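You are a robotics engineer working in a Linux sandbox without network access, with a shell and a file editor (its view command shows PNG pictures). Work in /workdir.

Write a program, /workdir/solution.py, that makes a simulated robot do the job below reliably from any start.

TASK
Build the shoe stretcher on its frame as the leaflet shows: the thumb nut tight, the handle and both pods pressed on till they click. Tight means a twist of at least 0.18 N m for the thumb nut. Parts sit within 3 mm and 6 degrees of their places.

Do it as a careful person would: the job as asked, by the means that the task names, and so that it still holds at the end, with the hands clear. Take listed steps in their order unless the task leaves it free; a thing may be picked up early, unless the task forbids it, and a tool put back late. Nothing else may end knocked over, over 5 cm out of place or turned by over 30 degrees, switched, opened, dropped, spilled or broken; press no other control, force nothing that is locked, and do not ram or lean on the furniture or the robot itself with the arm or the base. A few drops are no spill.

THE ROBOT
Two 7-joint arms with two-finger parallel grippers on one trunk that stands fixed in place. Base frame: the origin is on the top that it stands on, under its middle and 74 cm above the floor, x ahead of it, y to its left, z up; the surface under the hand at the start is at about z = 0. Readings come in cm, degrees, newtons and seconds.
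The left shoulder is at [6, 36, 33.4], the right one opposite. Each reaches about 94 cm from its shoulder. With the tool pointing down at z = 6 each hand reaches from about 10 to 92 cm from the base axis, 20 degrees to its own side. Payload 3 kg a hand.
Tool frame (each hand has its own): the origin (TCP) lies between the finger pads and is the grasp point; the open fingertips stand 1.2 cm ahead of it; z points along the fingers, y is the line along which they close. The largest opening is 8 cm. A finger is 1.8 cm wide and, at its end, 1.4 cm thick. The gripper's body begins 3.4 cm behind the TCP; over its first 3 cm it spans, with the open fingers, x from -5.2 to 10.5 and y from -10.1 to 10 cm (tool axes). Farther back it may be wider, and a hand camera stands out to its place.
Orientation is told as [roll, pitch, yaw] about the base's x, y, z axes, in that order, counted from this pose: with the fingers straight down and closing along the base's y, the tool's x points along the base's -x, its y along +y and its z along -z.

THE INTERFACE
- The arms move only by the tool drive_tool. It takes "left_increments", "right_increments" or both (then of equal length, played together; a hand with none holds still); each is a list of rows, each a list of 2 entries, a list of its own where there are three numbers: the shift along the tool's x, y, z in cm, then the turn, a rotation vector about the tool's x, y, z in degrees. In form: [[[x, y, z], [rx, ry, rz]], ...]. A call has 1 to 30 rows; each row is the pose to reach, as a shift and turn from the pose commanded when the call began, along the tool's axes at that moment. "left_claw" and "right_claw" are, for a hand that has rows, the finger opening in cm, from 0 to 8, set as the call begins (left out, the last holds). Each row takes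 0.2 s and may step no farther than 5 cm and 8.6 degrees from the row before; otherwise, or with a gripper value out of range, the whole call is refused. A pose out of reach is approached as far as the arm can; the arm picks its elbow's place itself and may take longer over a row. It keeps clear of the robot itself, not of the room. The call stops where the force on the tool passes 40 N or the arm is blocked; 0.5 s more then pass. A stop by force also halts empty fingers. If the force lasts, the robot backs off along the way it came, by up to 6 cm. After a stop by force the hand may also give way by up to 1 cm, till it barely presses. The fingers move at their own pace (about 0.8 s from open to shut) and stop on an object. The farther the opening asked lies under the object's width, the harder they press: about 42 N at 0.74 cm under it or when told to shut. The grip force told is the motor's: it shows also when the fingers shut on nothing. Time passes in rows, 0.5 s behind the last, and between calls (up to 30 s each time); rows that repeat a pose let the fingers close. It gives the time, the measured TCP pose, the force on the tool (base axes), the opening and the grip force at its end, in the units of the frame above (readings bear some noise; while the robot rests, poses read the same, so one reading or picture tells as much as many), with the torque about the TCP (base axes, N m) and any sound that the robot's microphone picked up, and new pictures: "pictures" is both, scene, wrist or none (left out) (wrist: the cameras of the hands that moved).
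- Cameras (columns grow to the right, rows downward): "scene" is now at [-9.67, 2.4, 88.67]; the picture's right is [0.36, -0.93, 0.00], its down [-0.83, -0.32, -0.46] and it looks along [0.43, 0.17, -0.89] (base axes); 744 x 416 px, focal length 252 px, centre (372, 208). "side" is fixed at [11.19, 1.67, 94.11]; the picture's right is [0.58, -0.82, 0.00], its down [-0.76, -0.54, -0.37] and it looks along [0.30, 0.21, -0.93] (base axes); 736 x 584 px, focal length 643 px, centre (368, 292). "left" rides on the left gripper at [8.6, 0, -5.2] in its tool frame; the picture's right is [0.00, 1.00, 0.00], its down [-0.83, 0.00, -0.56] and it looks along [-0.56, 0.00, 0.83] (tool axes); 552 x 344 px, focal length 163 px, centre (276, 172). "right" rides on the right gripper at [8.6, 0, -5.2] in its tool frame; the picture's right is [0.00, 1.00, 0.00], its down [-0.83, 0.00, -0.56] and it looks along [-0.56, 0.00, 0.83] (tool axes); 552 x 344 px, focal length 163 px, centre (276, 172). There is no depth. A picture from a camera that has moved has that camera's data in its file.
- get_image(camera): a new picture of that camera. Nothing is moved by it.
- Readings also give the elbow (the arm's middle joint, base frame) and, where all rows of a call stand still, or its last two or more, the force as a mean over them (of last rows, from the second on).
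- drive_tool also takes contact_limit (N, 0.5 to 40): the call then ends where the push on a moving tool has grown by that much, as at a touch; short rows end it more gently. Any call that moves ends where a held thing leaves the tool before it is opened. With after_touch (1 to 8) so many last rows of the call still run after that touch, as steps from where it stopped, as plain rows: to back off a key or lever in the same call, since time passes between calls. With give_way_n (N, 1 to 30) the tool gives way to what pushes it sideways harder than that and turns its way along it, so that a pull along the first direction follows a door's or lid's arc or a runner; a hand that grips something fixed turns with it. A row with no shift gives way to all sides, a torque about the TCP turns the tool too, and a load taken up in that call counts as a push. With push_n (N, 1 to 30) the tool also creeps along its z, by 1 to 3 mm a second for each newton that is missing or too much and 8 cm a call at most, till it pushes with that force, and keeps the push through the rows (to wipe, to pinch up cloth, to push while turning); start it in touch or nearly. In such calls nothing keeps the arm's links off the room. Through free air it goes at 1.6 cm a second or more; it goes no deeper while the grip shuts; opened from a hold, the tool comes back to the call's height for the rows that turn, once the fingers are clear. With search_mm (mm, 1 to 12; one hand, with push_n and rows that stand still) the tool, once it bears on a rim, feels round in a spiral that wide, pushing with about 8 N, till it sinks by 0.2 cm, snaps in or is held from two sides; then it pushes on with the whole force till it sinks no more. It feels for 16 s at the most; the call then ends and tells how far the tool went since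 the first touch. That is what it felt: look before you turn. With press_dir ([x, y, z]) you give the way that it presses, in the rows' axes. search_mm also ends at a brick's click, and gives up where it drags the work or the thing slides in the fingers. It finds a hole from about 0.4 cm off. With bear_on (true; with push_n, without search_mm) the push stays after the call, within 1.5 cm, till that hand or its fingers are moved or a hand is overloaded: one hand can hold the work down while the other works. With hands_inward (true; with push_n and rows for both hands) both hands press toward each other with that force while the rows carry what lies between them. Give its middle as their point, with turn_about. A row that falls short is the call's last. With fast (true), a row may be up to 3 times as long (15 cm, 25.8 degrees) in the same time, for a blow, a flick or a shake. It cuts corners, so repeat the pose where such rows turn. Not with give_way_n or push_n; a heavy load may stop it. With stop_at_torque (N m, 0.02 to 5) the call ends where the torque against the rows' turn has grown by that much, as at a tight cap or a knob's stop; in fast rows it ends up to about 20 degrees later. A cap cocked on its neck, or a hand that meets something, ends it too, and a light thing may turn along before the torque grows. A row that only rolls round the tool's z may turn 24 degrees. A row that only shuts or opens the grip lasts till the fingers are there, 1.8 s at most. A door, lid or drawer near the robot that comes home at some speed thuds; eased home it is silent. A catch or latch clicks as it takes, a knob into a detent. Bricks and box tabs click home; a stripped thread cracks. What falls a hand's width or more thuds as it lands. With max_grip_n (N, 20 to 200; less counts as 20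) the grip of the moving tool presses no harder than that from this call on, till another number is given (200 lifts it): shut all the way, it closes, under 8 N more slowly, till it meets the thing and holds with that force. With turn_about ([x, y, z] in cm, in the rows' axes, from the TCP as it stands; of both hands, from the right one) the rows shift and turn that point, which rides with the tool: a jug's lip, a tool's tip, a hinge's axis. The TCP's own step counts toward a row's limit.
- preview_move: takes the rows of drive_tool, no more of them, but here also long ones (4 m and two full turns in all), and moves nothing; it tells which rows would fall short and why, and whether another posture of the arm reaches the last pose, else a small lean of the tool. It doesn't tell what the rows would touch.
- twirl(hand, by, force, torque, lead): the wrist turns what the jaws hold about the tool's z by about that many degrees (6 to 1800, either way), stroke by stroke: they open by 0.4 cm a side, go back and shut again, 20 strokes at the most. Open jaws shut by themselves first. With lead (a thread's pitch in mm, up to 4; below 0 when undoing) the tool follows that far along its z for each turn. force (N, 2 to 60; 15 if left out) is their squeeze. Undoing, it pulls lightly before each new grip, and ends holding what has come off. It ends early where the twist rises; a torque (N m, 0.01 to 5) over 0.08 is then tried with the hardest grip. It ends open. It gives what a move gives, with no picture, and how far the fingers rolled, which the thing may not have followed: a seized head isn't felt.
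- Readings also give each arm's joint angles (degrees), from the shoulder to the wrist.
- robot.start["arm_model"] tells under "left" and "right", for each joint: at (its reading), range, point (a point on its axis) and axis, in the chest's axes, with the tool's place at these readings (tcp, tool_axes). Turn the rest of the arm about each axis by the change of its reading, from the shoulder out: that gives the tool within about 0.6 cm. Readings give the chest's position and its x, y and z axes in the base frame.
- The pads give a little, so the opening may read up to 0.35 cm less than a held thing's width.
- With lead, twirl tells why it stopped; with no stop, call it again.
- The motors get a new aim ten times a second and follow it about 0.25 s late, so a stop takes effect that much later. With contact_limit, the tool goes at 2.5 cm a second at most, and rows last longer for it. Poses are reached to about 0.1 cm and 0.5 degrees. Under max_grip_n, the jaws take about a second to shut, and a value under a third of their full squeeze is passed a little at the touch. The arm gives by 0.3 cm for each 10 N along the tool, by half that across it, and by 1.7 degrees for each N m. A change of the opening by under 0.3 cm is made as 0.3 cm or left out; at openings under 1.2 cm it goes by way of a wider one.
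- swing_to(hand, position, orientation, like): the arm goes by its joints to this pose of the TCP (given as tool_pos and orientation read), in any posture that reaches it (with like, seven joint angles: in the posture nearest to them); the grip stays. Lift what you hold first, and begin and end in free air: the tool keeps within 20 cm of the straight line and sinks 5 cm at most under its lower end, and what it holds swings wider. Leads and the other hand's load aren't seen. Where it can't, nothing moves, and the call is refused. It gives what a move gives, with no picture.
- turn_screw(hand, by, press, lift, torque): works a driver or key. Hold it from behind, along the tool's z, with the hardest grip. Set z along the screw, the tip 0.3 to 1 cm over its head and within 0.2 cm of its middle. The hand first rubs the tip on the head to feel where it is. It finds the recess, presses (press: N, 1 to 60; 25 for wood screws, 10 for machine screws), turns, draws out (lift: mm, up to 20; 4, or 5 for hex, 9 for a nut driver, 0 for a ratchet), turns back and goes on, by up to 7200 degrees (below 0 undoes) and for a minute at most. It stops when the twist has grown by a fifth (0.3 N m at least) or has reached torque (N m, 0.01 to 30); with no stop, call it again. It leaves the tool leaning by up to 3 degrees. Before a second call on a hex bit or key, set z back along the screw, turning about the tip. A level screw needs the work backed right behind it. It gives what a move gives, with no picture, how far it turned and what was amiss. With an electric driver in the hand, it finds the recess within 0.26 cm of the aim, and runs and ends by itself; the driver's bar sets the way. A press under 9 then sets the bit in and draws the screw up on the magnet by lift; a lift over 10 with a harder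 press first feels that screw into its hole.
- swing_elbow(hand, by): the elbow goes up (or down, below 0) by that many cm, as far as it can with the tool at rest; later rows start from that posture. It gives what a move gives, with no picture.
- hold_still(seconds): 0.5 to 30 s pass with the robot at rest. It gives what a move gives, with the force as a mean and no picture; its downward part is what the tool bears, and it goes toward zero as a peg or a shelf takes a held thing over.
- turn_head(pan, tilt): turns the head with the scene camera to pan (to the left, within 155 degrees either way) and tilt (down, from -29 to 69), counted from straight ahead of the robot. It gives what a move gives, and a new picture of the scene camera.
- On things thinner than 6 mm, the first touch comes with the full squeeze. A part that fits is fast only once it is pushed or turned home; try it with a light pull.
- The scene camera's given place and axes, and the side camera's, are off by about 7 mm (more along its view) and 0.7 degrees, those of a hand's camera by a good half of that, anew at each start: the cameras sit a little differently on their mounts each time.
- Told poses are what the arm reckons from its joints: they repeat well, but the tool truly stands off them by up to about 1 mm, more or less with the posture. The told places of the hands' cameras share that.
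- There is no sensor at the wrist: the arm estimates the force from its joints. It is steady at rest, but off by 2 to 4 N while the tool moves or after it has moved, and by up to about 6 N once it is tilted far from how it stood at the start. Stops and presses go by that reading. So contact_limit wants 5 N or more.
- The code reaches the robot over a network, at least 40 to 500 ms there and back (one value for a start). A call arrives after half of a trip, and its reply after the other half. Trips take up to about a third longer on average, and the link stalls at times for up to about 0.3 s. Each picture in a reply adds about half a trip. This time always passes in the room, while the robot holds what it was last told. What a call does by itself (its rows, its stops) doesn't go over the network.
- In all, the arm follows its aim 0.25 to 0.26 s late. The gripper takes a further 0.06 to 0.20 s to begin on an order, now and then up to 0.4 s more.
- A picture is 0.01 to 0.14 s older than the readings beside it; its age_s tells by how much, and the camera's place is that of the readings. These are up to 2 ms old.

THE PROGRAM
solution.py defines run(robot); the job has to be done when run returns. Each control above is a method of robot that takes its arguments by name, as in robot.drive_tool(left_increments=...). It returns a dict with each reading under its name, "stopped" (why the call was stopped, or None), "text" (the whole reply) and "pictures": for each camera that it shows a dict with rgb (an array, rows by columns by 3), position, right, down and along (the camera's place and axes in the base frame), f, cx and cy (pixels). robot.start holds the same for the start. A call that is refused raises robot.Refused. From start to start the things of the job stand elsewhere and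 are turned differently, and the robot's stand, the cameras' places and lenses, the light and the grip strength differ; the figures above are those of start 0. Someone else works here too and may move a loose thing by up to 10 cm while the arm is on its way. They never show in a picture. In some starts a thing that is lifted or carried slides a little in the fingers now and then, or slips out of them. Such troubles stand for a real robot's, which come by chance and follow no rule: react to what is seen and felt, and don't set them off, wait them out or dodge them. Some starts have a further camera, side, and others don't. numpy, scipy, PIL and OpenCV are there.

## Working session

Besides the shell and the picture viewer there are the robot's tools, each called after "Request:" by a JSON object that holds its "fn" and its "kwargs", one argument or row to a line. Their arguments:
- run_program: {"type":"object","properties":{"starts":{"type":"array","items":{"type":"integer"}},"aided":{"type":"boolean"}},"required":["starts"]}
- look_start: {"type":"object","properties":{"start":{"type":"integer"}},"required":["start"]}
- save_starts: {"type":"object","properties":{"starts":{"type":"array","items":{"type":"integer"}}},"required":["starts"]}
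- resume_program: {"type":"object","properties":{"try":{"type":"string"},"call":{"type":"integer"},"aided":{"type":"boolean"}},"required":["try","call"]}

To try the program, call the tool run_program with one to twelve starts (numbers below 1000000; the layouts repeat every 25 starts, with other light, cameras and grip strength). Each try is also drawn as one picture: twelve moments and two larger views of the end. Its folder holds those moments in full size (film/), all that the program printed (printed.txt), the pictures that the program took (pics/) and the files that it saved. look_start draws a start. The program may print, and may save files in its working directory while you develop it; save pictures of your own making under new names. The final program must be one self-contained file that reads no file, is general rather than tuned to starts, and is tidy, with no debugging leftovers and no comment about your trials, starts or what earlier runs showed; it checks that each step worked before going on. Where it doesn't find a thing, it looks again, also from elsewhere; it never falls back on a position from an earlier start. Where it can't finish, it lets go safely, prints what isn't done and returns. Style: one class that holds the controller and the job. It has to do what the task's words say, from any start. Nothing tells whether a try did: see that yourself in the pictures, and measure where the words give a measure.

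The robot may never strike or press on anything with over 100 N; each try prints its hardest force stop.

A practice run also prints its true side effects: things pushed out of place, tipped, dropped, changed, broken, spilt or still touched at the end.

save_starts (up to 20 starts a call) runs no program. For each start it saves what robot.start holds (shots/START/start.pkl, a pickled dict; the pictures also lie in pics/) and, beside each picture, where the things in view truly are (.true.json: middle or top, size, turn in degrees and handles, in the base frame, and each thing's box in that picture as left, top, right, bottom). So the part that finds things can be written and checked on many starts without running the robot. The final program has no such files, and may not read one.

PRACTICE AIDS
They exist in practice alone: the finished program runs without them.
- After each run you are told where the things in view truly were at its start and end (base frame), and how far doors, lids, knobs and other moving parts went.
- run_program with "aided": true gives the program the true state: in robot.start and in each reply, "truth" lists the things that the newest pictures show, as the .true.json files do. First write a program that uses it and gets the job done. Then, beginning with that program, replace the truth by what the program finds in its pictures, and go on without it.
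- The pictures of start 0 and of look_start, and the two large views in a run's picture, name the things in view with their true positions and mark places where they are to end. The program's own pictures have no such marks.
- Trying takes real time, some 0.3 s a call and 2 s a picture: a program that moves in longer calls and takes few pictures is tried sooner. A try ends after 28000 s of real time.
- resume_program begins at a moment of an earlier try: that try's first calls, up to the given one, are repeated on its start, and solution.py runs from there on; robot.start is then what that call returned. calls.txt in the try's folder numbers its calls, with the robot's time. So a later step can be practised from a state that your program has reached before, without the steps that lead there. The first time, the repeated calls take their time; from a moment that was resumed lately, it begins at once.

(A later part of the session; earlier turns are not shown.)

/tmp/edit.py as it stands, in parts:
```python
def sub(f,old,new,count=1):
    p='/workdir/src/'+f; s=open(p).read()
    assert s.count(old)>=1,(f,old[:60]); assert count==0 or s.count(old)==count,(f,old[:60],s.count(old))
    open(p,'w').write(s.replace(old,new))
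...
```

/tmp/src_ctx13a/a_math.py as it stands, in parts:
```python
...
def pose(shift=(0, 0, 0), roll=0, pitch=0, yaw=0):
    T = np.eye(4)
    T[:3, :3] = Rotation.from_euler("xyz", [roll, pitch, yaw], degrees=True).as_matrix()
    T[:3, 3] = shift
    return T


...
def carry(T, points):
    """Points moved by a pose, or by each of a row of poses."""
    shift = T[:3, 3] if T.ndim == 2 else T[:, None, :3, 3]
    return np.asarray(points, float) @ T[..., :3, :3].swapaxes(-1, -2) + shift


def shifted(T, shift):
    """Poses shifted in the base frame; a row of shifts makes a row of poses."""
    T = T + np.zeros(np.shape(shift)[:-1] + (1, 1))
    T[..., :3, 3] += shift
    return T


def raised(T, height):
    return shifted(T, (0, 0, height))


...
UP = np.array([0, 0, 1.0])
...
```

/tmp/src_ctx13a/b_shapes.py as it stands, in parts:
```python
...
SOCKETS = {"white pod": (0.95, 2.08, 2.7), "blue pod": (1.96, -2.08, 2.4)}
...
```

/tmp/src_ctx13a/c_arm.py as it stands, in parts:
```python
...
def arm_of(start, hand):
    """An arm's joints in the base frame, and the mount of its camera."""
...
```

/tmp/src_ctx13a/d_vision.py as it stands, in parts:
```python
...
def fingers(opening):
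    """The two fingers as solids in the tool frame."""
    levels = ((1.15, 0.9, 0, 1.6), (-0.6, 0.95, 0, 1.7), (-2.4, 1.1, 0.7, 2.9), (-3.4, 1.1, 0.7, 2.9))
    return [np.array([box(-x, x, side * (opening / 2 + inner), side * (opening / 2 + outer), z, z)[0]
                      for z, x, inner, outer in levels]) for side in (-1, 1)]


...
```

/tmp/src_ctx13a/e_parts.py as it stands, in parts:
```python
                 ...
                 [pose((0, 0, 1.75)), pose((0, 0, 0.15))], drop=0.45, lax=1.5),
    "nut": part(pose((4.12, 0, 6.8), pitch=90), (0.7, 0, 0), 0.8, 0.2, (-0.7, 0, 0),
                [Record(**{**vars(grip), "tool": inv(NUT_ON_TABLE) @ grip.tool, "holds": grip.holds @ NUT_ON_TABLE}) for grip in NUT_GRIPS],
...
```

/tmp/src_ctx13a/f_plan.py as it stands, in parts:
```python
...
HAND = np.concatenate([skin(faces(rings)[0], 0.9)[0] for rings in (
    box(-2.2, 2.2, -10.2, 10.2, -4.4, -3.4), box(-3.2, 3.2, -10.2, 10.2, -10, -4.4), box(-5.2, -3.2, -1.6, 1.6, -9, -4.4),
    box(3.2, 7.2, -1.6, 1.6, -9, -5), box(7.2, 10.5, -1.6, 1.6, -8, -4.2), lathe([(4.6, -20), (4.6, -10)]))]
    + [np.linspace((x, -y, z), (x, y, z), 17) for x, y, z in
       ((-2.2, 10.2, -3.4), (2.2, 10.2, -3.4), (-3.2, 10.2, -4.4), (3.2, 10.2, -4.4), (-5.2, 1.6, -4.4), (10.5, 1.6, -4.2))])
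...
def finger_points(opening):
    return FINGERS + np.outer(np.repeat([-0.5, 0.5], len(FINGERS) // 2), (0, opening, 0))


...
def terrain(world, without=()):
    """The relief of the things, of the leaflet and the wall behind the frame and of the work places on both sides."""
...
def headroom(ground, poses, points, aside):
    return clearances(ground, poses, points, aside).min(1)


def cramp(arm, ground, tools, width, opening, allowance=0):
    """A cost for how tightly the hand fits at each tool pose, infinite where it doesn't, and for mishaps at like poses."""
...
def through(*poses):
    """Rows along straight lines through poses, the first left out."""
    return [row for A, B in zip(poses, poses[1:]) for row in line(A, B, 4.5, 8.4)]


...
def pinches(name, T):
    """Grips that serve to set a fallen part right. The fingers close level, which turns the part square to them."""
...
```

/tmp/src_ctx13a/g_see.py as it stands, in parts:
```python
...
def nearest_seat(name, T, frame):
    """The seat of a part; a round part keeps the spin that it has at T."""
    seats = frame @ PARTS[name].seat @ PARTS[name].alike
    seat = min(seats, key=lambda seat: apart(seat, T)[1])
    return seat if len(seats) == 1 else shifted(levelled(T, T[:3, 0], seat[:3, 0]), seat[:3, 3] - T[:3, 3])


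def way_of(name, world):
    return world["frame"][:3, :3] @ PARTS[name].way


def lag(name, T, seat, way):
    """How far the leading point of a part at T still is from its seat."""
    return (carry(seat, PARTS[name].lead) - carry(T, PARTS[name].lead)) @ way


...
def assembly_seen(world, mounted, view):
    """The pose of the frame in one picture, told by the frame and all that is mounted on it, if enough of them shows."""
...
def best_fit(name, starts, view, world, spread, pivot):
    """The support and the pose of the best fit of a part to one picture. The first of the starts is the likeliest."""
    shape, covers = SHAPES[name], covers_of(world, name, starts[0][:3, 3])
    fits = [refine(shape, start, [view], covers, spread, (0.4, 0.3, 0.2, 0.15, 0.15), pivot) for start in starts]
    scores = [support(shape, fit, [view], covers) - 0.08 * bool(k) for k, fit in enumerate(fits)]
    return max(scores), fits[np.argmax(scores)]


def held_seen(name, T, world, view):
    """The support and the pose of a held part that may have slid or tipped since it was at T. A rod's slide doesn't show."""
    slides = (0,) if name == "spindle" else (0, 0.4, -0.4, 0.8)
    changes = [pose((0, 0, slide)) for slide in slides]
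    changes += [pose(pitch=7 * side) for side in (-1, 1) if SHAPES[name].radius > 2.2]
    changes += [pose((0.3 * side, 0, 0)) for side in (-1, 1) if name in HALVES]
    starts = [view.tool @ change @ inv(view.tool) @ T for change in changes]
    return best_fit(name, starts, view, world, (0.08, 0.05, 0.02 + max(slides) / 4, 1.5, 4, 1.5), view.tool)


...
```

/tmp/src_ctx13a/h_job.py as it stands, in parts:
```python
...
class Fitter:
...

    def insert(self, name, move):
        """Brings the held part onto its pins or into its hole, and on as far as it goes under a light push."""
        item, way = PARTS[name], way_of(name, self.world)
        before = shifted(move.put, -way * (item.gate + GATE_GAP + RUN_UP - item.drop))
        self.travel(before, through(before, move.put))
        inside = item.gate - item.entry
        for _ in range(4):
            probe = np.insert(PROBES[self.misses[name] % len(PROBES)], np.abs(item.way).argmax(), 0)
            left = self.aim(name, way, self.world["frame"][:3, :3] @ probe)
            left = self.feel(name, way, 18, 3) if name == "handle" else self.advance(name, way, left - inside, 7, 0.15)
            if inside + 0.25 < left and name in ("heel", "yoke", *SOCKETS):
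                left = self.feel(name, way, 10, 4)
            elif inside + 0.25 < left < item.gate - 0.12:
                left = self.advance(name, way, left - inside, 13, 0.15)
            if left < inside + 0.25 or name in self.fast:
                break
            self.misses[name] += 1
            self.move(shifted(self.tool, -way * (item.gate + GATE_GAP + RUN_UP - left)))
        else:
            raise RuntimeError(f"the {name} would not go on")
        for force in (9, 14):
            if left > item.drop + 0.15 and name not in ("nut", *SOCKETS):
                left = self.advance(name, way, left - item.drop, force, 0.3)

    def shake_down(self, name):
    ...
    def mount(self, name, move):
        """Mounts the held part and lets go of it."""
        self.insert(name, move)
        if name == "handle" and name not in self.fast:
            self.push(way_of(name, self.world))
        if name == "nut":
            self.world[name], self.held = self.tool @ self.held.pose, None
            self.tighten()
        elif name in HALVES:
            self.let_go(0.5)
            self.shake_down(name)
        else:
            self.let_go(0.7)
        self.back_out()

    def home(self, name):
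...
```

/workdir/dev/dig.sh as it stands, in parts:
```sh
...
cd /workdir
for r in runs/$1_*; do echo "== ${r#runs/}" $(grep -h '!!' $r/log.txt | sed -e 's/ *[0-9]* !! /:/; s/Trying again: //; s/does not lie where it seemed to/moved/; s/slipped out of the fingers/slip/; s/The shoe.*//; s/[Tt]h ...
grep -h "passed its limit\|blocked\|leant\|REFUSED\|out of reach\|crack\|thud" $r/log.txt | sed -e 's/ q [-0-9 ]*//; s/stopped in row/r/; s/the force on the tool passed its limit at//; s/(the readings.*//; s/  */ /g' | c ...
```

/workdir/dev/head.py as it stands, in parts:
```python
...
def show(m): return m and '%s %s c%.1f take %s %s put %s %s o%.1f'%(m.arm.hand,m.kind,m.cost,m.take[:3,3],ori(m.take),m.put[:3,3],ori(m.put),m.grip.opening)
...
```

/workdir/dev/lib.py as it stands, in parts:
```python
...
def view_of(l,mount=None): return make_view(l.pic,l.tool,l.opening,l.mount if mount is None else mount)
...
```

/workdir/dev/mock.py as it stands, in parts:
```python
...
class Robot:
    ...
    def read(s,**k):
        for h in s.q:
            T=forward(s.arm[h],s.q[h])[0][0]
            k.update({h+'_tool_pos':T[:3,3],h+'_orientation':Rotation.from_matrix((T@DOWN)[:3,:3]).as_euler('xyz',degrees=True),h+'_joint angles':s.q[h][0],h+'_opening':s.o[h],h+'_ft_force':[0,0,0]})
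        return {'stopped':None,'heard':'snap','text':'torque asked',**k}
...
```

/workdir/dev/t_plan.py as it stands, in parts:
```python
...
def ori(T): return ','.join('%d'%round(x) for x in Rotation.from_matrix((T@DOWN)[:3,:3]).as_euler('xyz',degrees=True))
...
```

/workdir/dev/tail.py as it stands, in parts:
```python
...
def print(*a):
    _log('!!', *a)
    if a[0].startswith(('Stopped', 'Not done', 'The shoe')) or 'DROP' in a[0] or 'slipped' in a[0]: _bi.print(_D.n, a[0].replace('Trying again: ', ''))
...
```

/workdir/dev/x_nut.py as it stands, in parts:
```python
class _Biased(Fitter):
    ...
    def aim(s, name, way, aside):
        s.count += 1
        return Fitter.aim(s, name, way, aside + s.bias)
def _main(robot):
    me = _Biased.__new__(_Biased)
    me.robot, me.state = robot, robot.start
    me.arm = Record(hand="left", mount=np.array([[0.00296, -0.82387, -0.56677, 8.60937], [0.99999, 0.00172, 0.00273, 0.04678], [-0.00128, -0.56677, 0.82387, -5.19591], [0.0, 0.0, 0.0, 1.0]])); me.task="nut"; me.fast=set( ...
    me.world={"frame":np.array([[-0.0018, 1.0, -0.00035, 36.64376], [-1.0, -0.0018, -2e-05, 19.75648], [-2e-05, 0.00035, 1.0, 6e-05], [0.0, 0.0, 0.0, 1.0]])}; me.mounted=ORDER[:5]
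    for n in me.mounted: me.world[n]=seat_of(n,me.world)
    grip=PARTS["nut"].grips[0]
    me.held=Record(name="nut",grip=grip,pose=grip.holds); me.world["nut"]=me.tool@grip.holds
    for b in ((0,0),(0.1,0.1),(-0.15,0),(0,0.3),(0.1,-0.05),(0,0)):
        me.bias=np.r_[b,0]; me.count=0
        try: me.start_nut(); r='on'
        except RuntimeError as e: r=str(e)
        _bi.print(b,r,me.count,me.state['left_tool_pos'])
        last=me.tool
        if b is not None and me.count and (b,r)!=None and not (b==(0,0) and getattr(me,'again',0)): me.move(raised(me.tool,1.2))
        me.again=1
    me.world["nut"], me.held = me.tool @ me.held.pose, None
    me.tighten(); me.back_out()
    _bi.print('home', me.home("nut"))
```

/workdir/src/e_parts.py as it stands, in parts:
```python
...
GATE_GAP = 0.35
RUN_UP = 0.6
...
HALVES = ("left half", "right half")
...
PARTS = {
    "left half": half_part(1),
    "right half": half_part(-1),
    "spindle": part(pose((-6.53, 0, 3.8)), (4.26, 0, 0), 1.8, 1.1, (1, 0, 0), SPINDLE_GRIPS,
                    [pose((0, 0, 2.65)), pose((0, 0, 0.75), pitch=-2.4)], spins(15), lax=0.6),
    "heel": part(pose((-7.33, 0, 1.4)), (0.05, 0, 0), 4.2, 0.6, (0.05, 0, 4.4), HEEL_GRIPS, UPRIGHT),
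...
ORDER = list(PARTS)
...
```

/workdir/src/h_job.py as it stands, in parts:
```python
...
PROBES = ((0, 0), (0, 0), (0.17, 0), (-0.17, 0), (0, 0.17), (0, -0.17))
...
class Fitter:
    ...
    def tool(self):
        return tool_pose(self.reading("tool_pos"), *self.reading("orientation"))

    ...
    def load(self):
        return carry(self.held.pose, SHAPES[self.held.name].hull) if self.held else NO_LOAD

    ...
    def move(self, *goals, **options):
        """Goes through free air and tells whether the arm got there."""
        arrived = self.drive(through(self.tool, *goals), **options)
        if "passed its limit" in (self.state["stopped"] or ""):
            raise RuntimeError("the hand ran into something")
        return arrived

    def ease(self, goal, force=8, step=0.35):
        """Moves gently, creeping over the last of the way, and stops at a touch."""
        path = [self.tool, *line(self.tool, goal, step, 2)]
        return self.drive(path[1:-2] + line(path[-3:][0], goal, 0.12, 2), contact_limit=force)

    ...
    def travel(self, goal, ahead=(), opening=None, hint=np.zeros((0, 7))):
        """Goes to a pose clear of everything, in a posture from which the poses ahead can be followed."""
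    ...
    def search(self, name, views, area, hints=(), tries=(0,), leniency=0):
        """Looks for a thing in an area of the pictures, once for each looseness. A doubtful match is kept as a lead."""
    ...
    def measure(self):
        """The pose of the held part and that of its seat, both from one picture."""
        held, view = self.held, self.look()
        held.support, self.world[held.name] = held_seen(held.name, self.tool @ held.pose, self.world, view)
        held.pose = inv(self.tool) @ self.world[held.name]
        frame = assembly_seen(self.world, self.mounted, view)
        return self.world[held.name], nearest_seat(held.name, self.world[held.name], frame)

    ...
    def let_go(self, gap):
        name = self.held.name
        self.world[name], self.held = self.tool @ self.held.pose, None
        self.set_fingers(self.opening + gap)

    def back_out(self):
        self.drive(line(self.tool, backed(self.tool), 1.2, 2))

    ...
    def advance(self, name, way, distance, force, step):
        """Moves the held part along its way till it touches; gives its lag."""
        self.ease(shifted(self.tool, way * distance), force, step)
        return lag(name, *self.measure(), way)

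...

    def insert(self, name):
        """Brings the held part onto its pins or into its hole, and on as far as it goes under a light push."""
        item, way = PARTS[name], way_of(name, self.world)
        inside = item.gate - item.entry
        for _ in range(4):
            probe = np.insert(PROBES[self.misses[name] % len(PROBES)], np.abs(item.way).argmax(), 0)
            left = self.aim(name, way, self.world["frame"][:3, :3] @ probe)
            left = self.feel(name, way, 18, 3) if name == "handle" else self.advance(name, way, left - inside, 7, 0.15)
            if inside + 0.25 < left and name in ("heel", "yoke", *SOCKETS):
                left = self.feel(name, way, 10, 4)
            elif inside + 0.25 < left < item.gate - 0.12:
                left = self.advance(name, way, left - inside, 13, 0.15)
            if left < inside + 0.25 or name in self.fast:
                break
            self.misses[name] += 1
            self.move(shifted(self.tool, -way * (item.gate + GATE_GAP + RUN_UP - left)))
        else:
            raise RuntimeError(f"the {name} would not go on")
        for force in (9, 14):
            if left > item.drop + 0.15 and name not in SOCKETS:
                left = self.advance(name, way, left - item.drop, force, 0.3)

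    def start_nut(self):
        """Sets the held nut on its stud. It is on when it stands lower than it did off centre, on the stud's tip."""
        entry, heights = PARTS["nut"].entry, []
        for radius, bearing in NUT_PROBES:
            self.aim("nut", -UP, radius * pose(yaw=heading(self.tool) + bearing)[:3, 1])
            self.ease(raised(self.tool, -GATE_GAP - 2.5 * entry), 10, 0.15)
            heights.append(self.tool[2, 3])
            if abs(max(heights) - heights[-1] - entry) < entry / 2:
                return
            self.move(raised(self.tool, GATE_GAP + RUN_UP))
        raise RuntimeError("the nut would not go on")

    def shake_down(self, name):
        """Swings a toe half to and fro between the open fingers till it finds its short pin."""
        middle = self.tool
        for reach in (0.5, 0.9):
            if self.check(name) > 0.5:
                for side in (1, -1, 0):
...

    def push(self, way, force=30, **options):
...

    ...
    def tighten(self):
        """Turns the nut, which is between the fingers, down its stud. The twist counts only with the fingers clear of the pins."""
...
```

View /workdir/pics/b716.png

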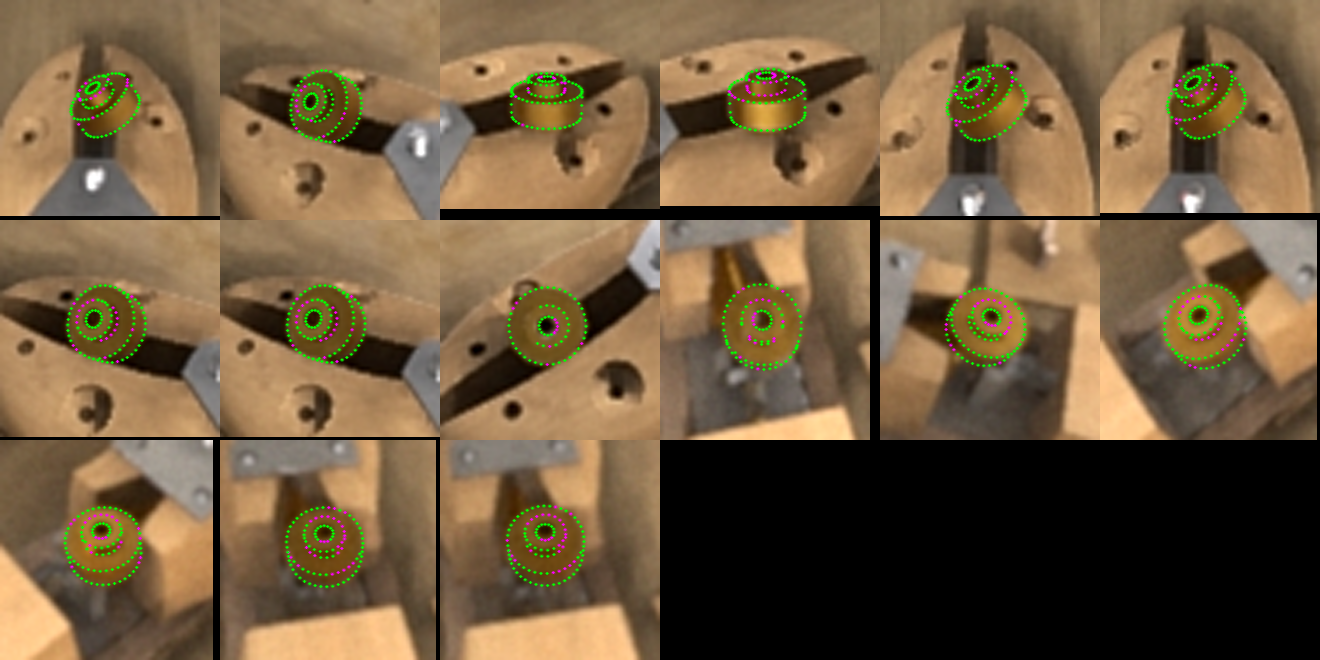

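```bash
cd /workdir; python - <<'E'
import glob,re,numpy as np
rows=[]
for d in sorted(glob.glob('runs/03[6-9]_*')+glob.glob('runs/04[012]_*')):
    try: L=open(d+'/log.txt').read().split('\n')
    except: continue
    idx=[i for i,l in enumerate(L) if ' twirl ' in l]
    if not idx: continue
    i=idx[0]
    k=[j for j in range(i) if 'claw=0.0' in L[j]][-1]
    P=lambda l: np.array(eval('['+re.search(r'> \[([^\]]*)\]',l).group(1)+']'))
    dr=[l for l in L[:i] if ' drive ' in l][-1]
    ms=[np.array(re.search(r'slid \[([^\]]*)\]',m).group(1).split(),float) for m in L[k:i] if 'MEAS nut' in m]
    rows.append((round(P(dr)[2]-P(L[k])[2],2),d[5:],P(L[k])[2],len(ms),ms[0][[0,2]].tolist(),ms[-2][[0,2]].tolist(),ms[-2][1],'STOP' in dr))
for r in sorted(rows): print(*r)
E
sed -n '/^def correction/,/^def support/p' src/d_vision.py
```

```text
6.65 037_start413 1.54 4 [-0.05, 0.05] [-0.09, 0.07] 0.03 False
6.67 037_start420 1.5 3 [-0.02, 0.03] [-0.05, 0.04] 0.06 False
6.67 039_start519 1.5 3 [-0.03, 0.03] [-0.06, 0.04] 0.01 False
6.67 040_start513 1.5 3 [0.12, 0.01] [0.11, 0.01] 0.0 True
6.67 040_start602 1.55 3 [0.01, 0.08] [-0.03, 0.11] 0.04 False
6.67 041_start620 1.49 3 [0.03, 0.01] [0.0, 0.02] 0.02 True
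6.67 042_start638 1.49 3 [-0.1, -0.0] [-0.11, 0.0] -0.02 True
6.68 037_start415 1.48 3 [0.0, 0.0] [-0.02, 0.02] 0.02 False
6.68 038_start401 1.59 3 [0.11, 0.11] [0.09, 0.12] 0.02 True
6.68 038_start403 1.5 3 [-0.02, 0.01] [-0.03, 0.01] 0.02 True
6.68 038_start406 1.52 3 [0.03, 0.05] [-0.0, 0.07] -0.0 False
6.68 038_start408 1.57 3 [-0.07, 0.1] [-0.1, 0.13] 0.05 True
6.68 039_start520 1.57 3 [0.01, 0.1] [-0.01, 0.11] 0.02 False
6.68 040_start608 1.5 4 [-0.04, -0.0] [-0.05, -0.0] -0.01 False
6.68 040_start610 1.54 4 [0.03, 0.05] [-0.03, 0.08] -0.06 False
6.68 042_start626 1.51 3 [0.05, 0.02] [0.04, 0.02] 0.0 True
6.68 042_start627 1.54 3 [0.01, 0.07] [-0.01, 0.08] -0.02 False
6.68 042_start639 1.52 4 [-0.07, 0.03] [-0.09, 0.05] -0.0 True
6.69 037_start414 1.57 5 [0.0, 0.09] [-0.03, 0.11] 0.01 False
6.69 038_start404 1.45 5 [0.03, -0.02] [-0.05, 0.03] 0.04 False
6.69 038_start424 1.52 3 [-0.1, 0.01] [-0.11, 0.02] 0.01 True
6.69 039_start513 1.61 3 [0.07, 0.13] [0.05, 0.13] -0.02 True
6.69 039_start515 1.56 3 [0.09, 0.09] [0.07, 0.1] 0.04 True
6.69 040_start606 1.52 3 [0.02, 0.06] [-0.02, 0.08] 0.02 True
6.69 040_start607 1.61 3 [-0.01, 0.15] [-0.05, 0.17] 0.02 False
6.69 041_start611 1.52 3 [0.0, 0.04] [-0.02, 0.06] 0.03 True
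6.69 041_start617 1.42 3 [-0.01, -0.07] [-0.02, -0.07] -0.01 True
6.69 042_start622 1.5 4 [-0.01, 0.02] [-0.04, 0.04] 0.0 False
6.69 042_start628 1.5 3 [-0.03, 0.01] [-0.05, 0.02] 0.01 False
6.69 042_start640 1.48 3 [0.09, -0.01] [0.08, -0.01] 0.02 False
6.7 039_start403 1.5 3 [0.03, 0.01] [0.02, 0.02] -0.0 False
6.7 040_start403 1.49 3 [0.03, 0.01] [0.02, 0.02] 0.01 True
6.7 040_start511 1.43 3 [-0.05, -0.09] [-0.05, -0.08] 0.0 False
6.7 040_start605 1.52 4 [0.06, 0.06] [0.02, 0.09] 0.01 True
6.7 041_start616 1.6 4 [-0.01, 0.13] [-0.07, 0.17] 0.02 True
6.7 041_start618 1.43 3 [0.04, -0.03] [0.03, -0.02] 0.03 True
6.7 041_start619 1.53 3 [-0.03, 0.05] [-0.04, 0.06] 0.03 True
6.7 042_start617 1.48 3 [0.03, -0.07] [-0.0, -0.05] 0.02 False
6.7 042_start623 1.53 3 [-0.06, 0.05] [-0.08, 0.06] -0.02 False
6.71 037_start412 1.55 6 [0.07, 0.09] [-0.03, 0.15] -0.02 False
6.71 037_start418 1.47 3 [0.03, -0.01] [0.01, 0.0] 0.01 False
6.71 037_start419 1.51 3 [-0.03, 0.02] [-0.05, 0.03] 0.01 True
6.71 039_start518 1.51 3 [-0.04, -0.01] [-0.04, -0.01] 0.0 False
6.71 041_start615 1.45 3 [0.06, -0.0] [0.04, 0.02] -0.03 False
6.71 041_start621 1.52 5 [-0.02, 0.04] [-0.08, 0.08] 0.0 True
6.72 037_start421 1.49 3 [0.03, 0.01] [-0.0, 0.02] 0.0 True
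6.72 038_start409 1.55 3 [0.07, 0.1] [0.04, 0.11] -0.01 False
6.72 039_start514 1.48 3 [-0.01, -0.01] [-0.02, -0.0] 0.01 True
6.72 039_start517 1.6 3 [-0.02, 0.12] [-0.03, 0.13] 0.01 True
6.72 042_start624 1.49 3 [-0.03, -0.0] [-0.05, 0.01] -0.0 False
6.73 037_start417 1.55 3 [0.0, 0.08] [-0.01, 0.09] 0.03 True
6.73 040_start601 1.5 4 [-0.09, 0.0] [-0.13, 0.02] -0.0 False
6.74 038_start410 1.54 3 [0.03, 0.07] [0.01, 0.08] 0.01 True
6.74 039_start516 1.47 4 [0.07, -0.01] [0.03, 0.02] -0.0 True
6.74 040_start600 1.47 3 [-0.06, -0.04] [-0.07, -0.03] 0.04 False
6.74 041_start613 1.52 5 [0.0, 0.05] [-0.04, 0.08] -0.0 True
6.76 036_start347 1.56 14 [0.02, 0.07] [-0.06, 0.12] 0.07 False
6.79 037_start423 1.54 3 [-0.0, 0.06] [-0.01, 0.05] 0.05 False
6.8 042_start609 1.55 5 [-0.02, 0.06] [-0.08, 0.09] 0.0 False
6.81 038_start402 1.57 3 [-0.02, 0.1] [-0.05, 0.11] 0.0 False
6.81 041_start612 1.52 4 [-0.02, 0.04] [-0.04, 0.06] 0.02 False
6.81 042_start645 1.41 3 [0.07, -0.08] [0.05, -0.07] 0.03 False
6.82 038_start405 1.49 3 [-0.02, 0.01] [-0.05, 0.03] 0.04 False
6.83 037_start416 1.47 4 [-0.01, -0.03] [-0.08, 0.04] -0.0 False
6.83 038_start400 1.46 4 [-0.0, -0.04] [-0.04, -0.02] 0.03 False
6.86 040_start604 1.46 4 [0.0, -0.03] [-0.03, -0.01] -0.03 True
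6.89 039_start409 1.49 3 [-0.09, -0.0] [-0.11, 0.02] 0.02 True
6.89 039_start512 1.53 3 [-0.06, 0.05] [-0.07, 0.06] -0.02 False
6.89 041_start614 1.57 3 [-0.09, 0.07] [-0.11, 0.09] 0.07 True
6.9 041_start609 1.54 5 [-0.08, 0.04] [-0.17, 0.09] -0.0 False
6.93 036_start343 1.48 12 [0.05, 0.01] [-0.1, 0.1] 0.04 False
6.93 038_start407 1.48 3 [0.02, -0.03] [0.01, -0.03] -0.04 True
6.96 036_start326 1.45 13 [-0.0, -0.03] [-0.15, 0.07] 0.02 True
def correction(things, views, spread, reaches, pivot):
    """The motion that fits things (shape, pose, covers) to the pictures. Spread: its likely size in the axes of the pivot."""
    total = np.eye(4)
    for reach in reaches:
        motion = pivot @ total @ inv(pivot)
        found = joined([match(shape, motion @ T, view, covers, reach) for (shape, T, covers), view in product(things, views)])
        total = nudge(best_step(rates(found, pivot), found, -step_of(total), np.array(spread, float))) @ total
    return pivot @ total @ inv(pivot)


def refine(shape, T, views, covers, spread, reaches, pivot=None):
    pivot = pose(carry(T, shape.centre)) if pivot is None else pivot
    return correction([(shape, T, covers)], views, spread, reaches, pivot) @ T


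def support(shape, T, views, covers):
```

```bash
cd /workdir; export OMP_NUM_THREADS=1; cp /tmp/src_ctx13a/* src/; cat > dev/t_drift.py <<'E'
exec(open('/workdir/dev/lib.py').read())
import re
def held2(name,T,world,view,sx):
    starts=[view.tool@pose((0,0,s))@inv(view.tool)@T for s in (0,.4,-.4,.8)]
    return best_fit(name,starts,view,world,(sx,0.05,0.22,1.5,4,1.5),view.tool)
ds=sorted(glob.glob('runs/03[6-9]_*')+glob.glob('runs/04[012]_*'))[int(sys.argv[1])::2]
for d in ds:
    try: Lg=open(d+'/log.txt').read().split('\n')
    except: continue
    idx=[i for i,l in enumerate(Lg) if ' twirl ' in l]
    if not idx: continue
    i=idx[0]; k=[j for j in range(i) if 'claw=0.0' in Lg[j]][-1]
    P=lambda l: np.array(eval('['+re.search(r'> \[([^\]]*)\]',l).group(1)+']'))
    dr=[l for l in Lg[:i] if ' drive ' in l][-1]; rise=P(dr)[2]-P(Lg[k])[2]
    a,b=int(Lg[k].split()[0]),int(Lg[i].split()[0])
    A=pickle.load(open(d+'/looks.pkl','rb')); fs=[f for f in sorted(glob.glob(d+'/pics/*_left.png')+glob.glob(d+'/pics/*_right.png'),key=lambda f:int(f.split('/')[-1].split('_')[0])) if int(f.split('/')[-1].split('_')[0])]
    L=[]
    for l,f in zip(A,fs):
        if a<l['n']<b and l['held']:
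            p=json.load(open(f[:-3]+'json')); p['rgb']=cv2.imread(f)[...,::-1]; L.append(Record(pic=p,**l))
    V=[view_of(l) for l in L]; w=dict(L[-1].world); out=[]
    fr=assembly_seen(w,ORDER[:5],V[-1])
    for sx in (0.08,0.015):
        hp=L[0].held['pose']
        for l,v in zip(L,V):
            s,T=held2('nut',l.tool@hp,w,v,sx); hp=inv(l.tool)@T
        seat=nearest_seat('nut',T,fr); miss=(carry(seat,(0.7,0,0))-carry(T,(0.7,0,0)))@L[-1].tool[:3,:3]
        out+=[lag('nut',T,seat,-UP),lag('nut',T,nearest_seat('nut',T,w['frame']),-UP),miss[0],s]
    print('%.2f %s n%d'%(rise,d[5:],len(L)),np.array(out[:4]),np.array(out[4:]),flush=True)
E
(python dev/t_drift.py 0 > /tmp/d0.txt 2>&1 &); python dev/t_drift.py 1 > /tmp/d1.txt 2>&1; sleep 5; cat /tmp/d0.txt /tmp/d1.txt | sort
```

```text
6.65 037_start413 n4 [0.55 0.51 0.11 0.86] [0.59 0.55 0.04 0.87]
6.67 037_start420 n3 [0.59 0.5  0.   0.74] [ 0.64  0.55 -0.09  0.71]
6.67 039_start519 n3 [0.6  0.52 0.04 0.86] [ 0.64  0.55 -0.03  0.85]
6.67 040_start513 n3 [0.6  0.54 0.01 0.83] [ 0.61  0.55 -0.01  0.82]
6.67 040_start602 n3 [0.53 0.48 0.12 0.9 ] [ 0.61  0.56 -0.01  0.86]
6.67 041_start620 n3 [0.55 0.53 0.09 0.91] [0.59 0.56 0.03 0.89]
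6.67 042_start638 n3 [0.57 0.56 0.07 0.83] [0.59 0.58 0.04 0.83]
6.68 037_start415 n3 [0.58 0.53 0.05 0.89] [ 0.62  0.57 -0.02  0.88]
6.68 038_start401 n3 [0.62 0.52 0.   0.85] [ 0.66  0.57 -0.07  0.83]
6.68 038_start403 n3 [0.58 0.56 0.05 0.88] [0.6  0.58 0.03 0.88]
6.68 038_start406 n3 [0.64 0.51 0.02 0.86] [ 0.68  0.56 -0.07  0.83]
6.68 038_start408 n3 [0.58 0.5  0.05 0.86] [ 0.64  0.56 -0.05  0.85]
6.68 039_start520 n3 [0.56 0.52 0.07 0.9 ] [ 0.6   0.56 -0.    0.89]
6.68 040_start608 n4 [0.59 0.58 0.06 0.84] [0.6  0.59 0.05 0.84]
6.68 040_start610 n4 [0.53 0.46 0.15 0.87] [0.6  0.53 0.02 0.83]
6.68 042_start626 n3 [0.59 0.56 0.02 0.89] [ 0.61  0.57 -0.    0.89]
6.68 042_start627 n3 [0.57 0.52 0.05 0.9 ] [0.6  0.55 0.   0.89]
6.68 042_start639 n4 [0.56 0.58 0.05 0.85] [ 0.6   0.62 -0.01  0.83]
6.69 037_start414 n5 [0.59 0.54 0.06 0.74] [ 0.63  0.58 -0.01  0.73]
6.69 038_start404 n5 [0.54 0.49 0.11 0.91] [ 0.62  0.57 -0.02  0.9 ]
6.69 038_start424 n3 [0.68 0.63 0.01 0.93] [ 0.71  0.67 -0.06  0.92]
6.69 039_start513 n3 [0.61 0.54 0.06 0.81] [0.63 0.56 0.02 0.81]
6.69 039_start515 n3 [0.59 0.53 0.01 0.91] [ 0.62  0.56 -0.06  0.9 ]
6.69 040_start606 n3 [0.59 0.52 0.08 0.87] [ 0.65  0.57 -0.02  0.86]
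6.69 040_start607 n3 [0.54 0.52 0.13 0.73] [0.6  0.57 0.04 0.72]
6.69 041_start611 n3 [0.58 0.53 0.05 0.77] [ 0.62  0.57 -0.01  0.76]
6.69 041_start617 n3 [0.59 0.56 0.07 0.88] [0.61 0.58 0.04 0.87]
6.69 042_start622 n4 [0.6  0.54 0.02 0.87] [ 0.63  0.58 -0.04  0.85]
6.69 042_start628 n3 [0.57 0.53 0.13 0.75] [0.61 0.57 0.05 0.74]
6.69 042_start640 n3 [ 0.6   0.56 -0.03  0.84] [ 0.62  0.58 -0.05  0.84]
6.70 039_start403 n3 [0.62 0.58 0.03 0.87] [ 0.64  0.6  -0.01  0.86]
6.70 040_start403 n3 [ 0.58  0.55 -0.02  0.88] [ 0.6   0.57 -0.05  0.86]
6.70 040_start511 n3 [0.57 0.63 0.08 0.86] [0.58 0.63 0.06 0.87]
6.70 040_start605 n4 [0.62 0.49 0.01 0.87] [ 0.67  0.55 -0.07  0.84]
6.70 041_start616 n4 [0.6  0.53 0.05 0.88] [ 0.68  0.61 -0.09  0.85]
6.70 041_start618 n3 [0.58 0.53 0.03 0.83] [ 0.6   0.56 -0.03  0.82]
6.70 041_start619 n3 [0.6  0.55 0.02 0.83] [ 0.63  0.58 -0.04  0.82]
6.70 042_start617 n3 [0.61 0.61 0.01 0.87] [ 0.67  0.66 -0.09  0.85]
6.70 042_start623 n3 [0.61 0.54 0.07 0.81] [0.64 0.57 0.02 0.8 ]
6.71 037_start412 n6 [ 0.62  0.49 -0.02  0.88] [ 0.7   0.57 -0.19  0.86]
6.71 037_start418 n3 [0.58 0.56 0.05 0.86] [ 0.61  0.6  -0.01  0.84]
6.71 037_start419 n3 [0.55 0.58 0.11 0.78] [0.6  0.63 0.02 0.77]
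6.71 039_start518 n3 [0.59 0.64 0.03 0.81] [0.6  0.65 0.02 0.81]
6.71 041_start615 n3 [ 0.59  0.53 -0.    0.87] [ 0.64  0.58 -0.08  0.85]
6.71 041_start621 n5 [0.59 0.53 0.04 0.81] [ 0.65  0.58 -0.08  0.78]
6.72 037_start421 n3 [0.55 0.56 0.1  0.88] [0.58 0.6  0.02 0.86]
6.72 038_start409 n3 [ 0.66  0.53 -0.05  0.85] [ 0.7   0.57 -0.13  0.83]
6.72 039_start514 n3 [0.56 0.58 0.06 0.91] [0.59 0.61 0.01 0.92]
6.72 039_start517 n3 [ 0.58  0.56 -0.01  0.87] [ 0.61  0.59 -0.05  0.87]
6.72 042_start624 n3 [0.56 0.58 0.1  0.88] [0.6  0.62 0.04 0.85]
6.73 037_start417 n3 [0.63 0.57 0.04 0.83] [0.65 0.59 0.   0.82]
6.73 040_start601 n4 [0.54 0.59 0.07 0.83] [0.56 0.62 0.02 0.85]
6.74 038_start410 n3 [0.57 0.61 0.03 0.88] [ 0.6   0.65 -0.04  0.87]
6.74 039_start516 n4 [0.59 0.58 0.03 0.9 ] [ 0.63  0.62 -0.05  0.89]
6.74 040_start600 n3 [0.66 0.63 0.06 0.93] [0.68 0.65 0.02 0.93]
6.74 041_start613 n5 [0.6  0.57 0.08 0.87] [0.64 0.61 0.   0.87]
6.76 036_start347 n14 [0.64 0.62 0.06 0.92] [ 0.69  0.68 -0.04  0.9 ]
6.79 037_start423 n3 [0.63 0.67 0.07 0.75] [0.64 0.68 0.05 0.74]
6.80 042_start609 n5 [0.69 0.67 0.04 0.82] [ 0.75  0.73 -0.08  0.77]
6.81 038_start402 n3 [0.68 0.66 0.09 0.94] [0.72 0.7  0.02 0.93]
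6.81 041_start612 n4 [0.64 0.67 0.02 0.9 ] [ 0.67  0.7  -0.03  0.88]
6.81 042_start645 n3 [0.65 0.69 0.   0.82] [ 0.67  0.71 -0.04  0.81]
6.82 038_start405 n3 [0.61 0.66 0.08 0.88] [ 0.66  0.72 -0.01  0.86]
6.83 037_start416 n4 [0.66 0.64 0.09 0.87] [ 0.73  0.71 -0.04  0.84]
6.83 038_start400 n4 [0.67 0.7  0.09 0.92] [0.71 0.74 0.02 0.91]
6.86 040_start604 n4 [0.74 0.73 0.08 0.89] [0.78 0.77 0.02 0.89]
6.89 039_start409 n3 [0.78 0.8  0.03 0.87] [ 0.83  0.85 -0.06  0.85]
6.89 039_start512 n3 [0.66 0.75 0.08 0.85] [0.69 0.78 0.03 0.85]
6.89 041_start614 n3 [0.72 0.76 0.05 0.93] [ 0.77  0.8  -0.03  0.92]
6.90 041_start609 n5 [0.73 0.73 0.   0.87] [ 0.81  0.81 -0.15  0.84]
6.93 036_start343 n12 [ 0.77  0.7  -0.01  0.94] [ 0.87  0.81 -0.19  0.91]
6.93 038_start407 n3 [0.74 0.84 0.02 0.88] [0.74 0.85 0.01 0.88]
6.96 036_start326 n13 [0.72 0.74 0.03 0.8 ] [ 0.83  0.85 -0.15  0.78]
```

```bash
cd /workdir; export OMP_NUM_THREADS=1; python - <<'E'
import sys; sys.path.insert(0,'/tmp')
from edit import *
sub('h_job.py','''    def insert(self, name, move):
        """Brings the held part onto its pins or into its hole, and on as far as it goes under a light push."""
        item, way = PARTS[name], way_of(name, self.world)
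        before = shifted(move.put, -way * (item.gate + GATE_GAP + RUN_UP - item.drop))
        self.travel(before, through(before, move.put))
        inside = item.gate - item.entry
''','''    def insert(self, name):
        """Brings the held part onto its pins or into its hole, and on as far as it goes under a light push."""
        item, way = PARTS[name], way_of(name, self.world)
        inside = item.gate - item.entry
''')
sub('h_job.py','''name not in ("nut", *SOCKETS):
                left = self.advance(name, way, left - item.drop, force, 0.3)
''','''name not in SOCKETS:
                left = self.advance(name, way, left - item.drop, force, 0.3)

    def start_nut(self):
        """Sets the held nut on its stud. Where it lands on the stud's tip, it feels round till it sinks to the thread."""
        item = PARTS["nut"]
        for probe in PROBES[1:]:
            self.aim("nut", -UP, np.r_[probe, 0])
            self.ease(raised(self.tool, -GATE_GAP - 2 * item.entry), 7, 0.15)
            if self.measure()[0][2, 3] < item.seat[2, 3] + item.gate - item.entry / 2:
                return
            on_tip = self.tool[2, 3]
            self.push(-UP, 12, search_mm=3)
            if abs(on_tip - self.tool[2, 3] - item.entry) < item.entry / 2:
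                return
            self.move(raised(self.tool, GATE_GAP + RUN_UP))
        raise RuntimeError("the nut would not go on")
''')
sub('h_job.py','''        self.insert(name, move)
        if name == "handle" and name not in self.fast:
            self.push(way_of(name, self.world))
        if name == "nut":
            self.world[name], self.held = self.tool @ self.held.pose, None
            self.tighten()
        elif name in HALVES:
            self.let_go(0.5)
            self.shake_down(name)
        else:
            self.let_go(0.7)
        self.back_out()
''','''        item, way = PARTS[name], way_of(name, self.world)
        before = shifted(move.put, -way * (item.gate + GATE_GAP + RUN_UP - item.drop))
        self.travel(before, through(before, move.put))
        if name == "nut":
            self.start_nut()
            self.world[name], self.held = self.tool @ self.held.pose, None
            self.tighten()
        elif name in HALVES:
            self.insert(name)
            self.let_go(0.5)
            self.shake_down(name)
        else:
            self.insert(name)
            if name == "handle" and name not in self.fast:
                self.push(way)
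            self.let_go(0.7)
        self.back_out()
''')
sub('e_parts.py','(0.7, 0, 0), 0.8, 0.2, (-0.7, 0, 0)','(0.7, 0, 0), 0.83, 0.23, (-0.7, 0, 0)')
sub('g_see.py','''    """The support and the pose of a held part that may have slid or tipped since it was at T. A rod's slide doesn't show."""
''','''    """The support and the pose of a held part that may have slid or tipped since it was at T.

    A rod's slide doesn't show. Nor does the nut's distance, so it is taken to slide only along the fingers.
    """
''')
sub('g_see.py','(0.08, 0.05, 0.02 + max(slides) / 4, 1.5, 4, 1.5)','(0.015 if name == "nut" else 0.08, 0.05, 0.02 + max(slides) / 4, 1.5, 4, 1.5)')
s=open('dev/x_nut.py').read()
a=s.index('    for b in (('); b=s.index('    me.world["nut"], me.held = me.tool @ me.held.pose')
s=s[:a]+'''    me.bias=np.r_[BIAS,0]; me.count=0
    me.start_nut(); _bi.print(me.count,me.state['left_tool_pos'])
'''+s[b:]+'BIAS=(0.16,-0.16)\n'
open('dev/x_nut.py','w').write(s)
E
./mk.sh dev dev/x_nut.py
cat > dev/t_716c.py <<'E'
exec(open('/workdir/dev/lib.py').read())
exec(open('/workdir/dev/head.py').read())
st=pickle.load(open(sorted(glob.glob('/workdir/shots/*/start.pkl'))[0],'rb'))
arms=[arm_of(st,h) for h in ('left','right')]
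W=pickle.load(open('/tmp/b716.pk','rb'))
for w in (W[0],W[3]):
    T=w['nut']; G=list(pinches('nut',T)); ground=terrain(w,['nut'])
    print(T[:3,3],len(G),'detours',Counter(g.detour for g in G))
    rows=[]
    for g in G:
        t=(T@g.tool)[None]
        rows.append((round(float(headroom(ground,t,np.r_[finger_points(g.width),finger_points(g.opening)],0)[0]),2),round(float(headroom(ground,t,HAND,.25)[0]),2),g.detour,round(g.cost,1),ori(t[0]),t[0,:3,3].round(1).tolist(),[cramp(a,ground,t,g.width,g.opening)[0] for a in arms]))
    for r in sorted(rows,key=lambda r:-min(r[0],r[1]))[:8]: print(r)
E
python dev/t_716c.py
```

```text
2120 solution.py
[36.27 11.51  5.06] 116 detours Counter({1: 116})
(-1.21, 0.1, 1, np.float64(12.1), '0,-50,-26', [36.2, 11.6, 5.9], [np.float64(inf), np.float64(inf)])
(-1.21, 0.79, 1, np.float64(12.3), '0,-40,-26', [36.2, 11.6, 5.9], [np.float64(inf), np.float64(inf)])
(-1.21, 0.1, 1, np.float64(12.1), '0,50,154', [36.2, 11.6, 5.9], [np.float64(inf), np.float64(inf)])
(-1.21, 0.1, 1, np.float64(12.1), '0,-50,-26', [36.2, 11.6, 5.9], [np.float64(inf), np.float64(inf)])
(-1.21, 0.79, 1, np.float64(12.3), '0,-40,-26', [36.2, 11.6, 5.9], [np.float64(inf), np.float64(inf)])
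(-1.21, 0.1, 1, np.float64(12.1), '0,50,154', [36.2, 11.6, 5.9], [np.float64(inf), np.float64(inf)])
(-1.35, 2.4, 1, np.float64(16.4), '0,0,-26', [36.2, 11.6, 5.9], [np.float64(inf), np.float64(inf)])
(-1.35, 2.4, 1, np.float64(20.7), '0,0,154', [36.2, 11.6, 5.9], [np.float64(inf), np.float64(inf)])
[35.94 11.32  5.4 ] 696 detours Counter({1: 696})
(-0.23, 0.13, 1, np.float64(20.5), '0,40,-87', [35.9, 11.3, 6.2], [np.float64(inf), np.float64(inf)])
(-0.3, 1.05, 1, np.float64(23.0), '0,30,-87', [35.9, 11.3, 6.2], [np.float64(inf), np.float64(inf)])
(-0.31, 0.36, 1, np.float64(17.9), '0,-30,93', [35.9, 11.3, 6.2], [np.float64(inf), np.float64(inf)])
(-0.37, 0.42, 1, np.float64(21.6), '0,40,93', [35.9, 11.3, 6.2], [np.float64(inf), np.float64(inf)])
(-0.41, 2.34, 1, np.float64(19.6), '0,-20,93', [35.9, 11.3, 6.2], [np.float64(inf), np.float64(inf)])
(-0.51, 1.6, 1, np.float64(24.8), '0,30,93', [35.9, 11.3, 6.2], [np.float64(inf), np.float64(inf)])
(-0.52, 1.96, 1, np.float64(20.8), '0,-20,-87', [35.9, 11.3, 6.2], [np.float64(inf), np.float64(inf)])
(-0.53, -0.17, 1, np.float64(19.9), '0,40,-87', [35.9, 11.3, 5.9], [np.float64(inf), np.float64(inf)])
```

Request:
{"fn": "resume_program", "kwargs": {
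  "try": "044_start716",
  "call": 199
}}

```text
start 716: the program ran to its end; ended at 575 s after 18 calls; force stops 0; side effects: none; picture: runs/047_start716/film.png
truly, at the start (base frame, cm): left toe half middle [48.8, -0.8, 2.2], turned -115.0 degrees; right toe half middle [20.4, 8.8, 2.2], turned -70.0 degrees; heel block middle [39.0, 39.9, 2.2], turned 16.0 degrees; cone spindle middle [23.0, 27.8, 2.6], turned 108.0 degrees; knurled wheel middle [48.9, 37.6, 3.4], turned 84.0 degrees; yoke plate middle [49.0, 31.2, 1.8], turned -89.0 degrees; thumb nut middle [33.5, 2.4, 0.7], turned -153.0 degrees; stretcher handle middle [18.7, 40.9, 2.6], turned 108.0 degrees; white bunion pod middle [41.5, 31.1, 0.8], turned -117.0 degrees; blue bunion pod middle [49.5, 44.8, 0.8], turned -91.0 degrees; leaflet middle [64.6, 22.0, 13.3], turned -90.0 degrees; wing nut middle [52.3, -15.1, 1.2], turned -90.0 degrees; rubber top piece middle [45.0, -13.0, 0.4], turned -80.0 degrees; pale lift middle [36.4, -13.0, 0.4], turned -95.0 degrees; stretcher frame middle [36.5, 19.8, 4.0], turned -90.0 degrees; green strap middle [43.5, 66.5, 0.4]
truly, at the end (base frame, cm): left toe half middle [38.8, 13.4, 3.6], turned -90.0 degrees; right toe half middle [34.3, 13.4, 3.6], turned -90.0 degrees; heel block middle [36.6, 27.1, 3.6], turned -90.0 degrees; cone spindle middle [36.6, 26.3, 3.8], turned 0.0 degrees; knurled wheel middle [48.9, 37.6, 3.4], turned 40.0 degrees; yoke plate middle [36.6, 16.7, 5.9], turned -90.0 degrees; thumb nut middle [36.6, 15.7, 6.8], turned 178.0 degrees; stretcher handle middle [18.7, 40.9, 2.6], turned 105.0 degrees; blue bunion pod middle [49.5, 44.8, 0.8], turned -91.0 degrees; stretcher frame middle [36.6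, 19.8, 4.0], turned -90.0 degrees; fittings board middle [49.1, 27.6, 1.0], turned -89.0 degrees; spindle rest middle [21.9, 31.2, 1.2], turned -71.0 degrees; leaflet middle [64.6, 22.0, 13.3], turned -90.0 degrees; pale lift middle [36.4, -13.0, 0.4], turned -95.0 degrees; rubber top piece middle [45.0, -13.0, 0.4], turned -80.0 degrees; dark lift middle [27.5, -12.9, 0.4], turned -83.0 degrees
1 [36.64, 15.63, 8.16]
home True
```

```bash
cd /workdir; cp /tmp/final_a.py solution.py; grep -v get_i runs/047_start716/log.txt | sed -e 's/ q [-0-9 ]*/ /; s/  */ /g; s/stopped in row//' | cut -c1-230
```

```text
 1 0 MEAS nut s0.83 slid [-0. -0.05 -0. 0.21 -0.56 0.02] miss [ 0.06 0.25 -1.28] [ 0.8 -0.3 -0. ] fr [-0.07 0.13 -0.06] c [36.51 15.53 8.02] 
 2 388 . L drive incr=2 > [36.63, 15.61, 8.72] [0.6, 1.4, 89.9] F [0.3, 1.6, 0.3] o 2.34 
 3 388 MEAS nut s0.83 slid [-0. -0.07 -0. 0.29 -0.7 0. ] miss [-0.13 0.17 -1.16] [ 0.7 -0.3 0. ] fr [-0.08 0.13 -0.04] c [36.7 15.6 7.92] 
 4 390 . L drive incr=7 cont=7 > [36.63, 15.64, 8.43] [0.6, 1.4, 89.9] F [0.8, 1.0, 0.2] o 2.34 STOP  4 (left hand): the force on the tool changed by as much as was asked; the c 
 5 390 MEAS nut s0.84 slid [-0. -0.08 -0. 0.26 -0.89 -0.02] miss [-0.14 0.13 -0.86] [ 0.5 -0.3 0. ] fr [-0.08 0.12 -0.03] c [36.7 15.64 7.63] 
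 6 398 . L drive incr=15 push=12 pres=[-0.0, -0.0, 1.0] sear=3 > [36.64, 15.63, 8.16] [0.3, 1.4, 90.0] F [-2.1, 2.8, 0.2] o 2.34 STOP  15 (left hand): it sank and bears again, or is held from two sides; the com {'the left tool wen
 7 448 . L twirl by=720 forc=20 torq=0.3 lead=1.0 > [36.6, 15.77, 8.05] [0.6, 1.1, 89.3] F [0.4, 1.5, 0.8] o 3.77 {'fingers rolled': '720.0', 'strokes': '5'}
 8 448 . L drive incr=1 claw=3.7 > [36.6, 15.77, 8.05] [0.6, 1.1, 89.3] F [0.4, 1.5, 0.8] o 3.77 
 9 449 . L drive incr=1 > [36.65, 15.6, 8.17] [0.1, 0.0, 89.4] F [0.1, 1.8, 0.9] o 3.77 
 10 500 . L twirl by=720 forc=20 torq=0.3 lead=1.0 > [36.57, 15.7, 8.08] [0.0, -0.3, 89.1] F [-1.1, 1.2, 0.7] o 3.77 {'fingers rolled': '720.0', 'strokes': '5'}
 11 500 . L drive incr=1 claw=3.7 > [36.57, 15.7, 8.08] [0.0, -0.3, 89.1] F [-1.1, 1.3, 0.7] o 3.77 
 12 501 . L drive incr=1 > [36.59, 15.61, 8.04] [-0.2, 0.2, 89.1] F [-0.1, 2.1, 0.1] o 3.77 
 13 551 . L twirl by=720 forc=20 torq=0.3 lead=1.0 > [36.51, 15.67, 7.81] [-0.7, 0.2, 88.4] F [-1.8, 3.1, 0.6] o 3.77 {'fingers rolled': '720.0', 'strokes': '5'}
 14 552 . L drive incr=1 claw=3.7 > [36.51, 15.67, 7.81] [-0.7, 0.2, 88.4] F [-1.9, 3.2, 0.7] o 3.77 
 15 552 . L drive incr=1 > [36.65, 15.61, 7.91] [0.3, 0.0, 88.4] F [-0.3, 1.9, 1.3] o 3.77 
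 16 573 . L twirl by=720 forc=20 torq=0.3 lead=1.0 > [36.59, 15.64, 7.88] [0.1, 0.1, -115.1] F [-0.3, 2.1, 0.8] o 3.77 STOP the twist at the wrist rose to the torque asked for {'fingers rolled': '11.0', 'strokes': '2'}
 17 574 . L drive incr=4 > [36.59, 15.69, 12.43] [0.1, 0.0, -115.1] F [-0.4, 0.4, 1.0] o 3.77 
 18 574 SEAT nut s0.83 off [-0.01 -0. 0.04] [-0.1 -0.1 -0. ] 
 18 574 END cpu 3
```

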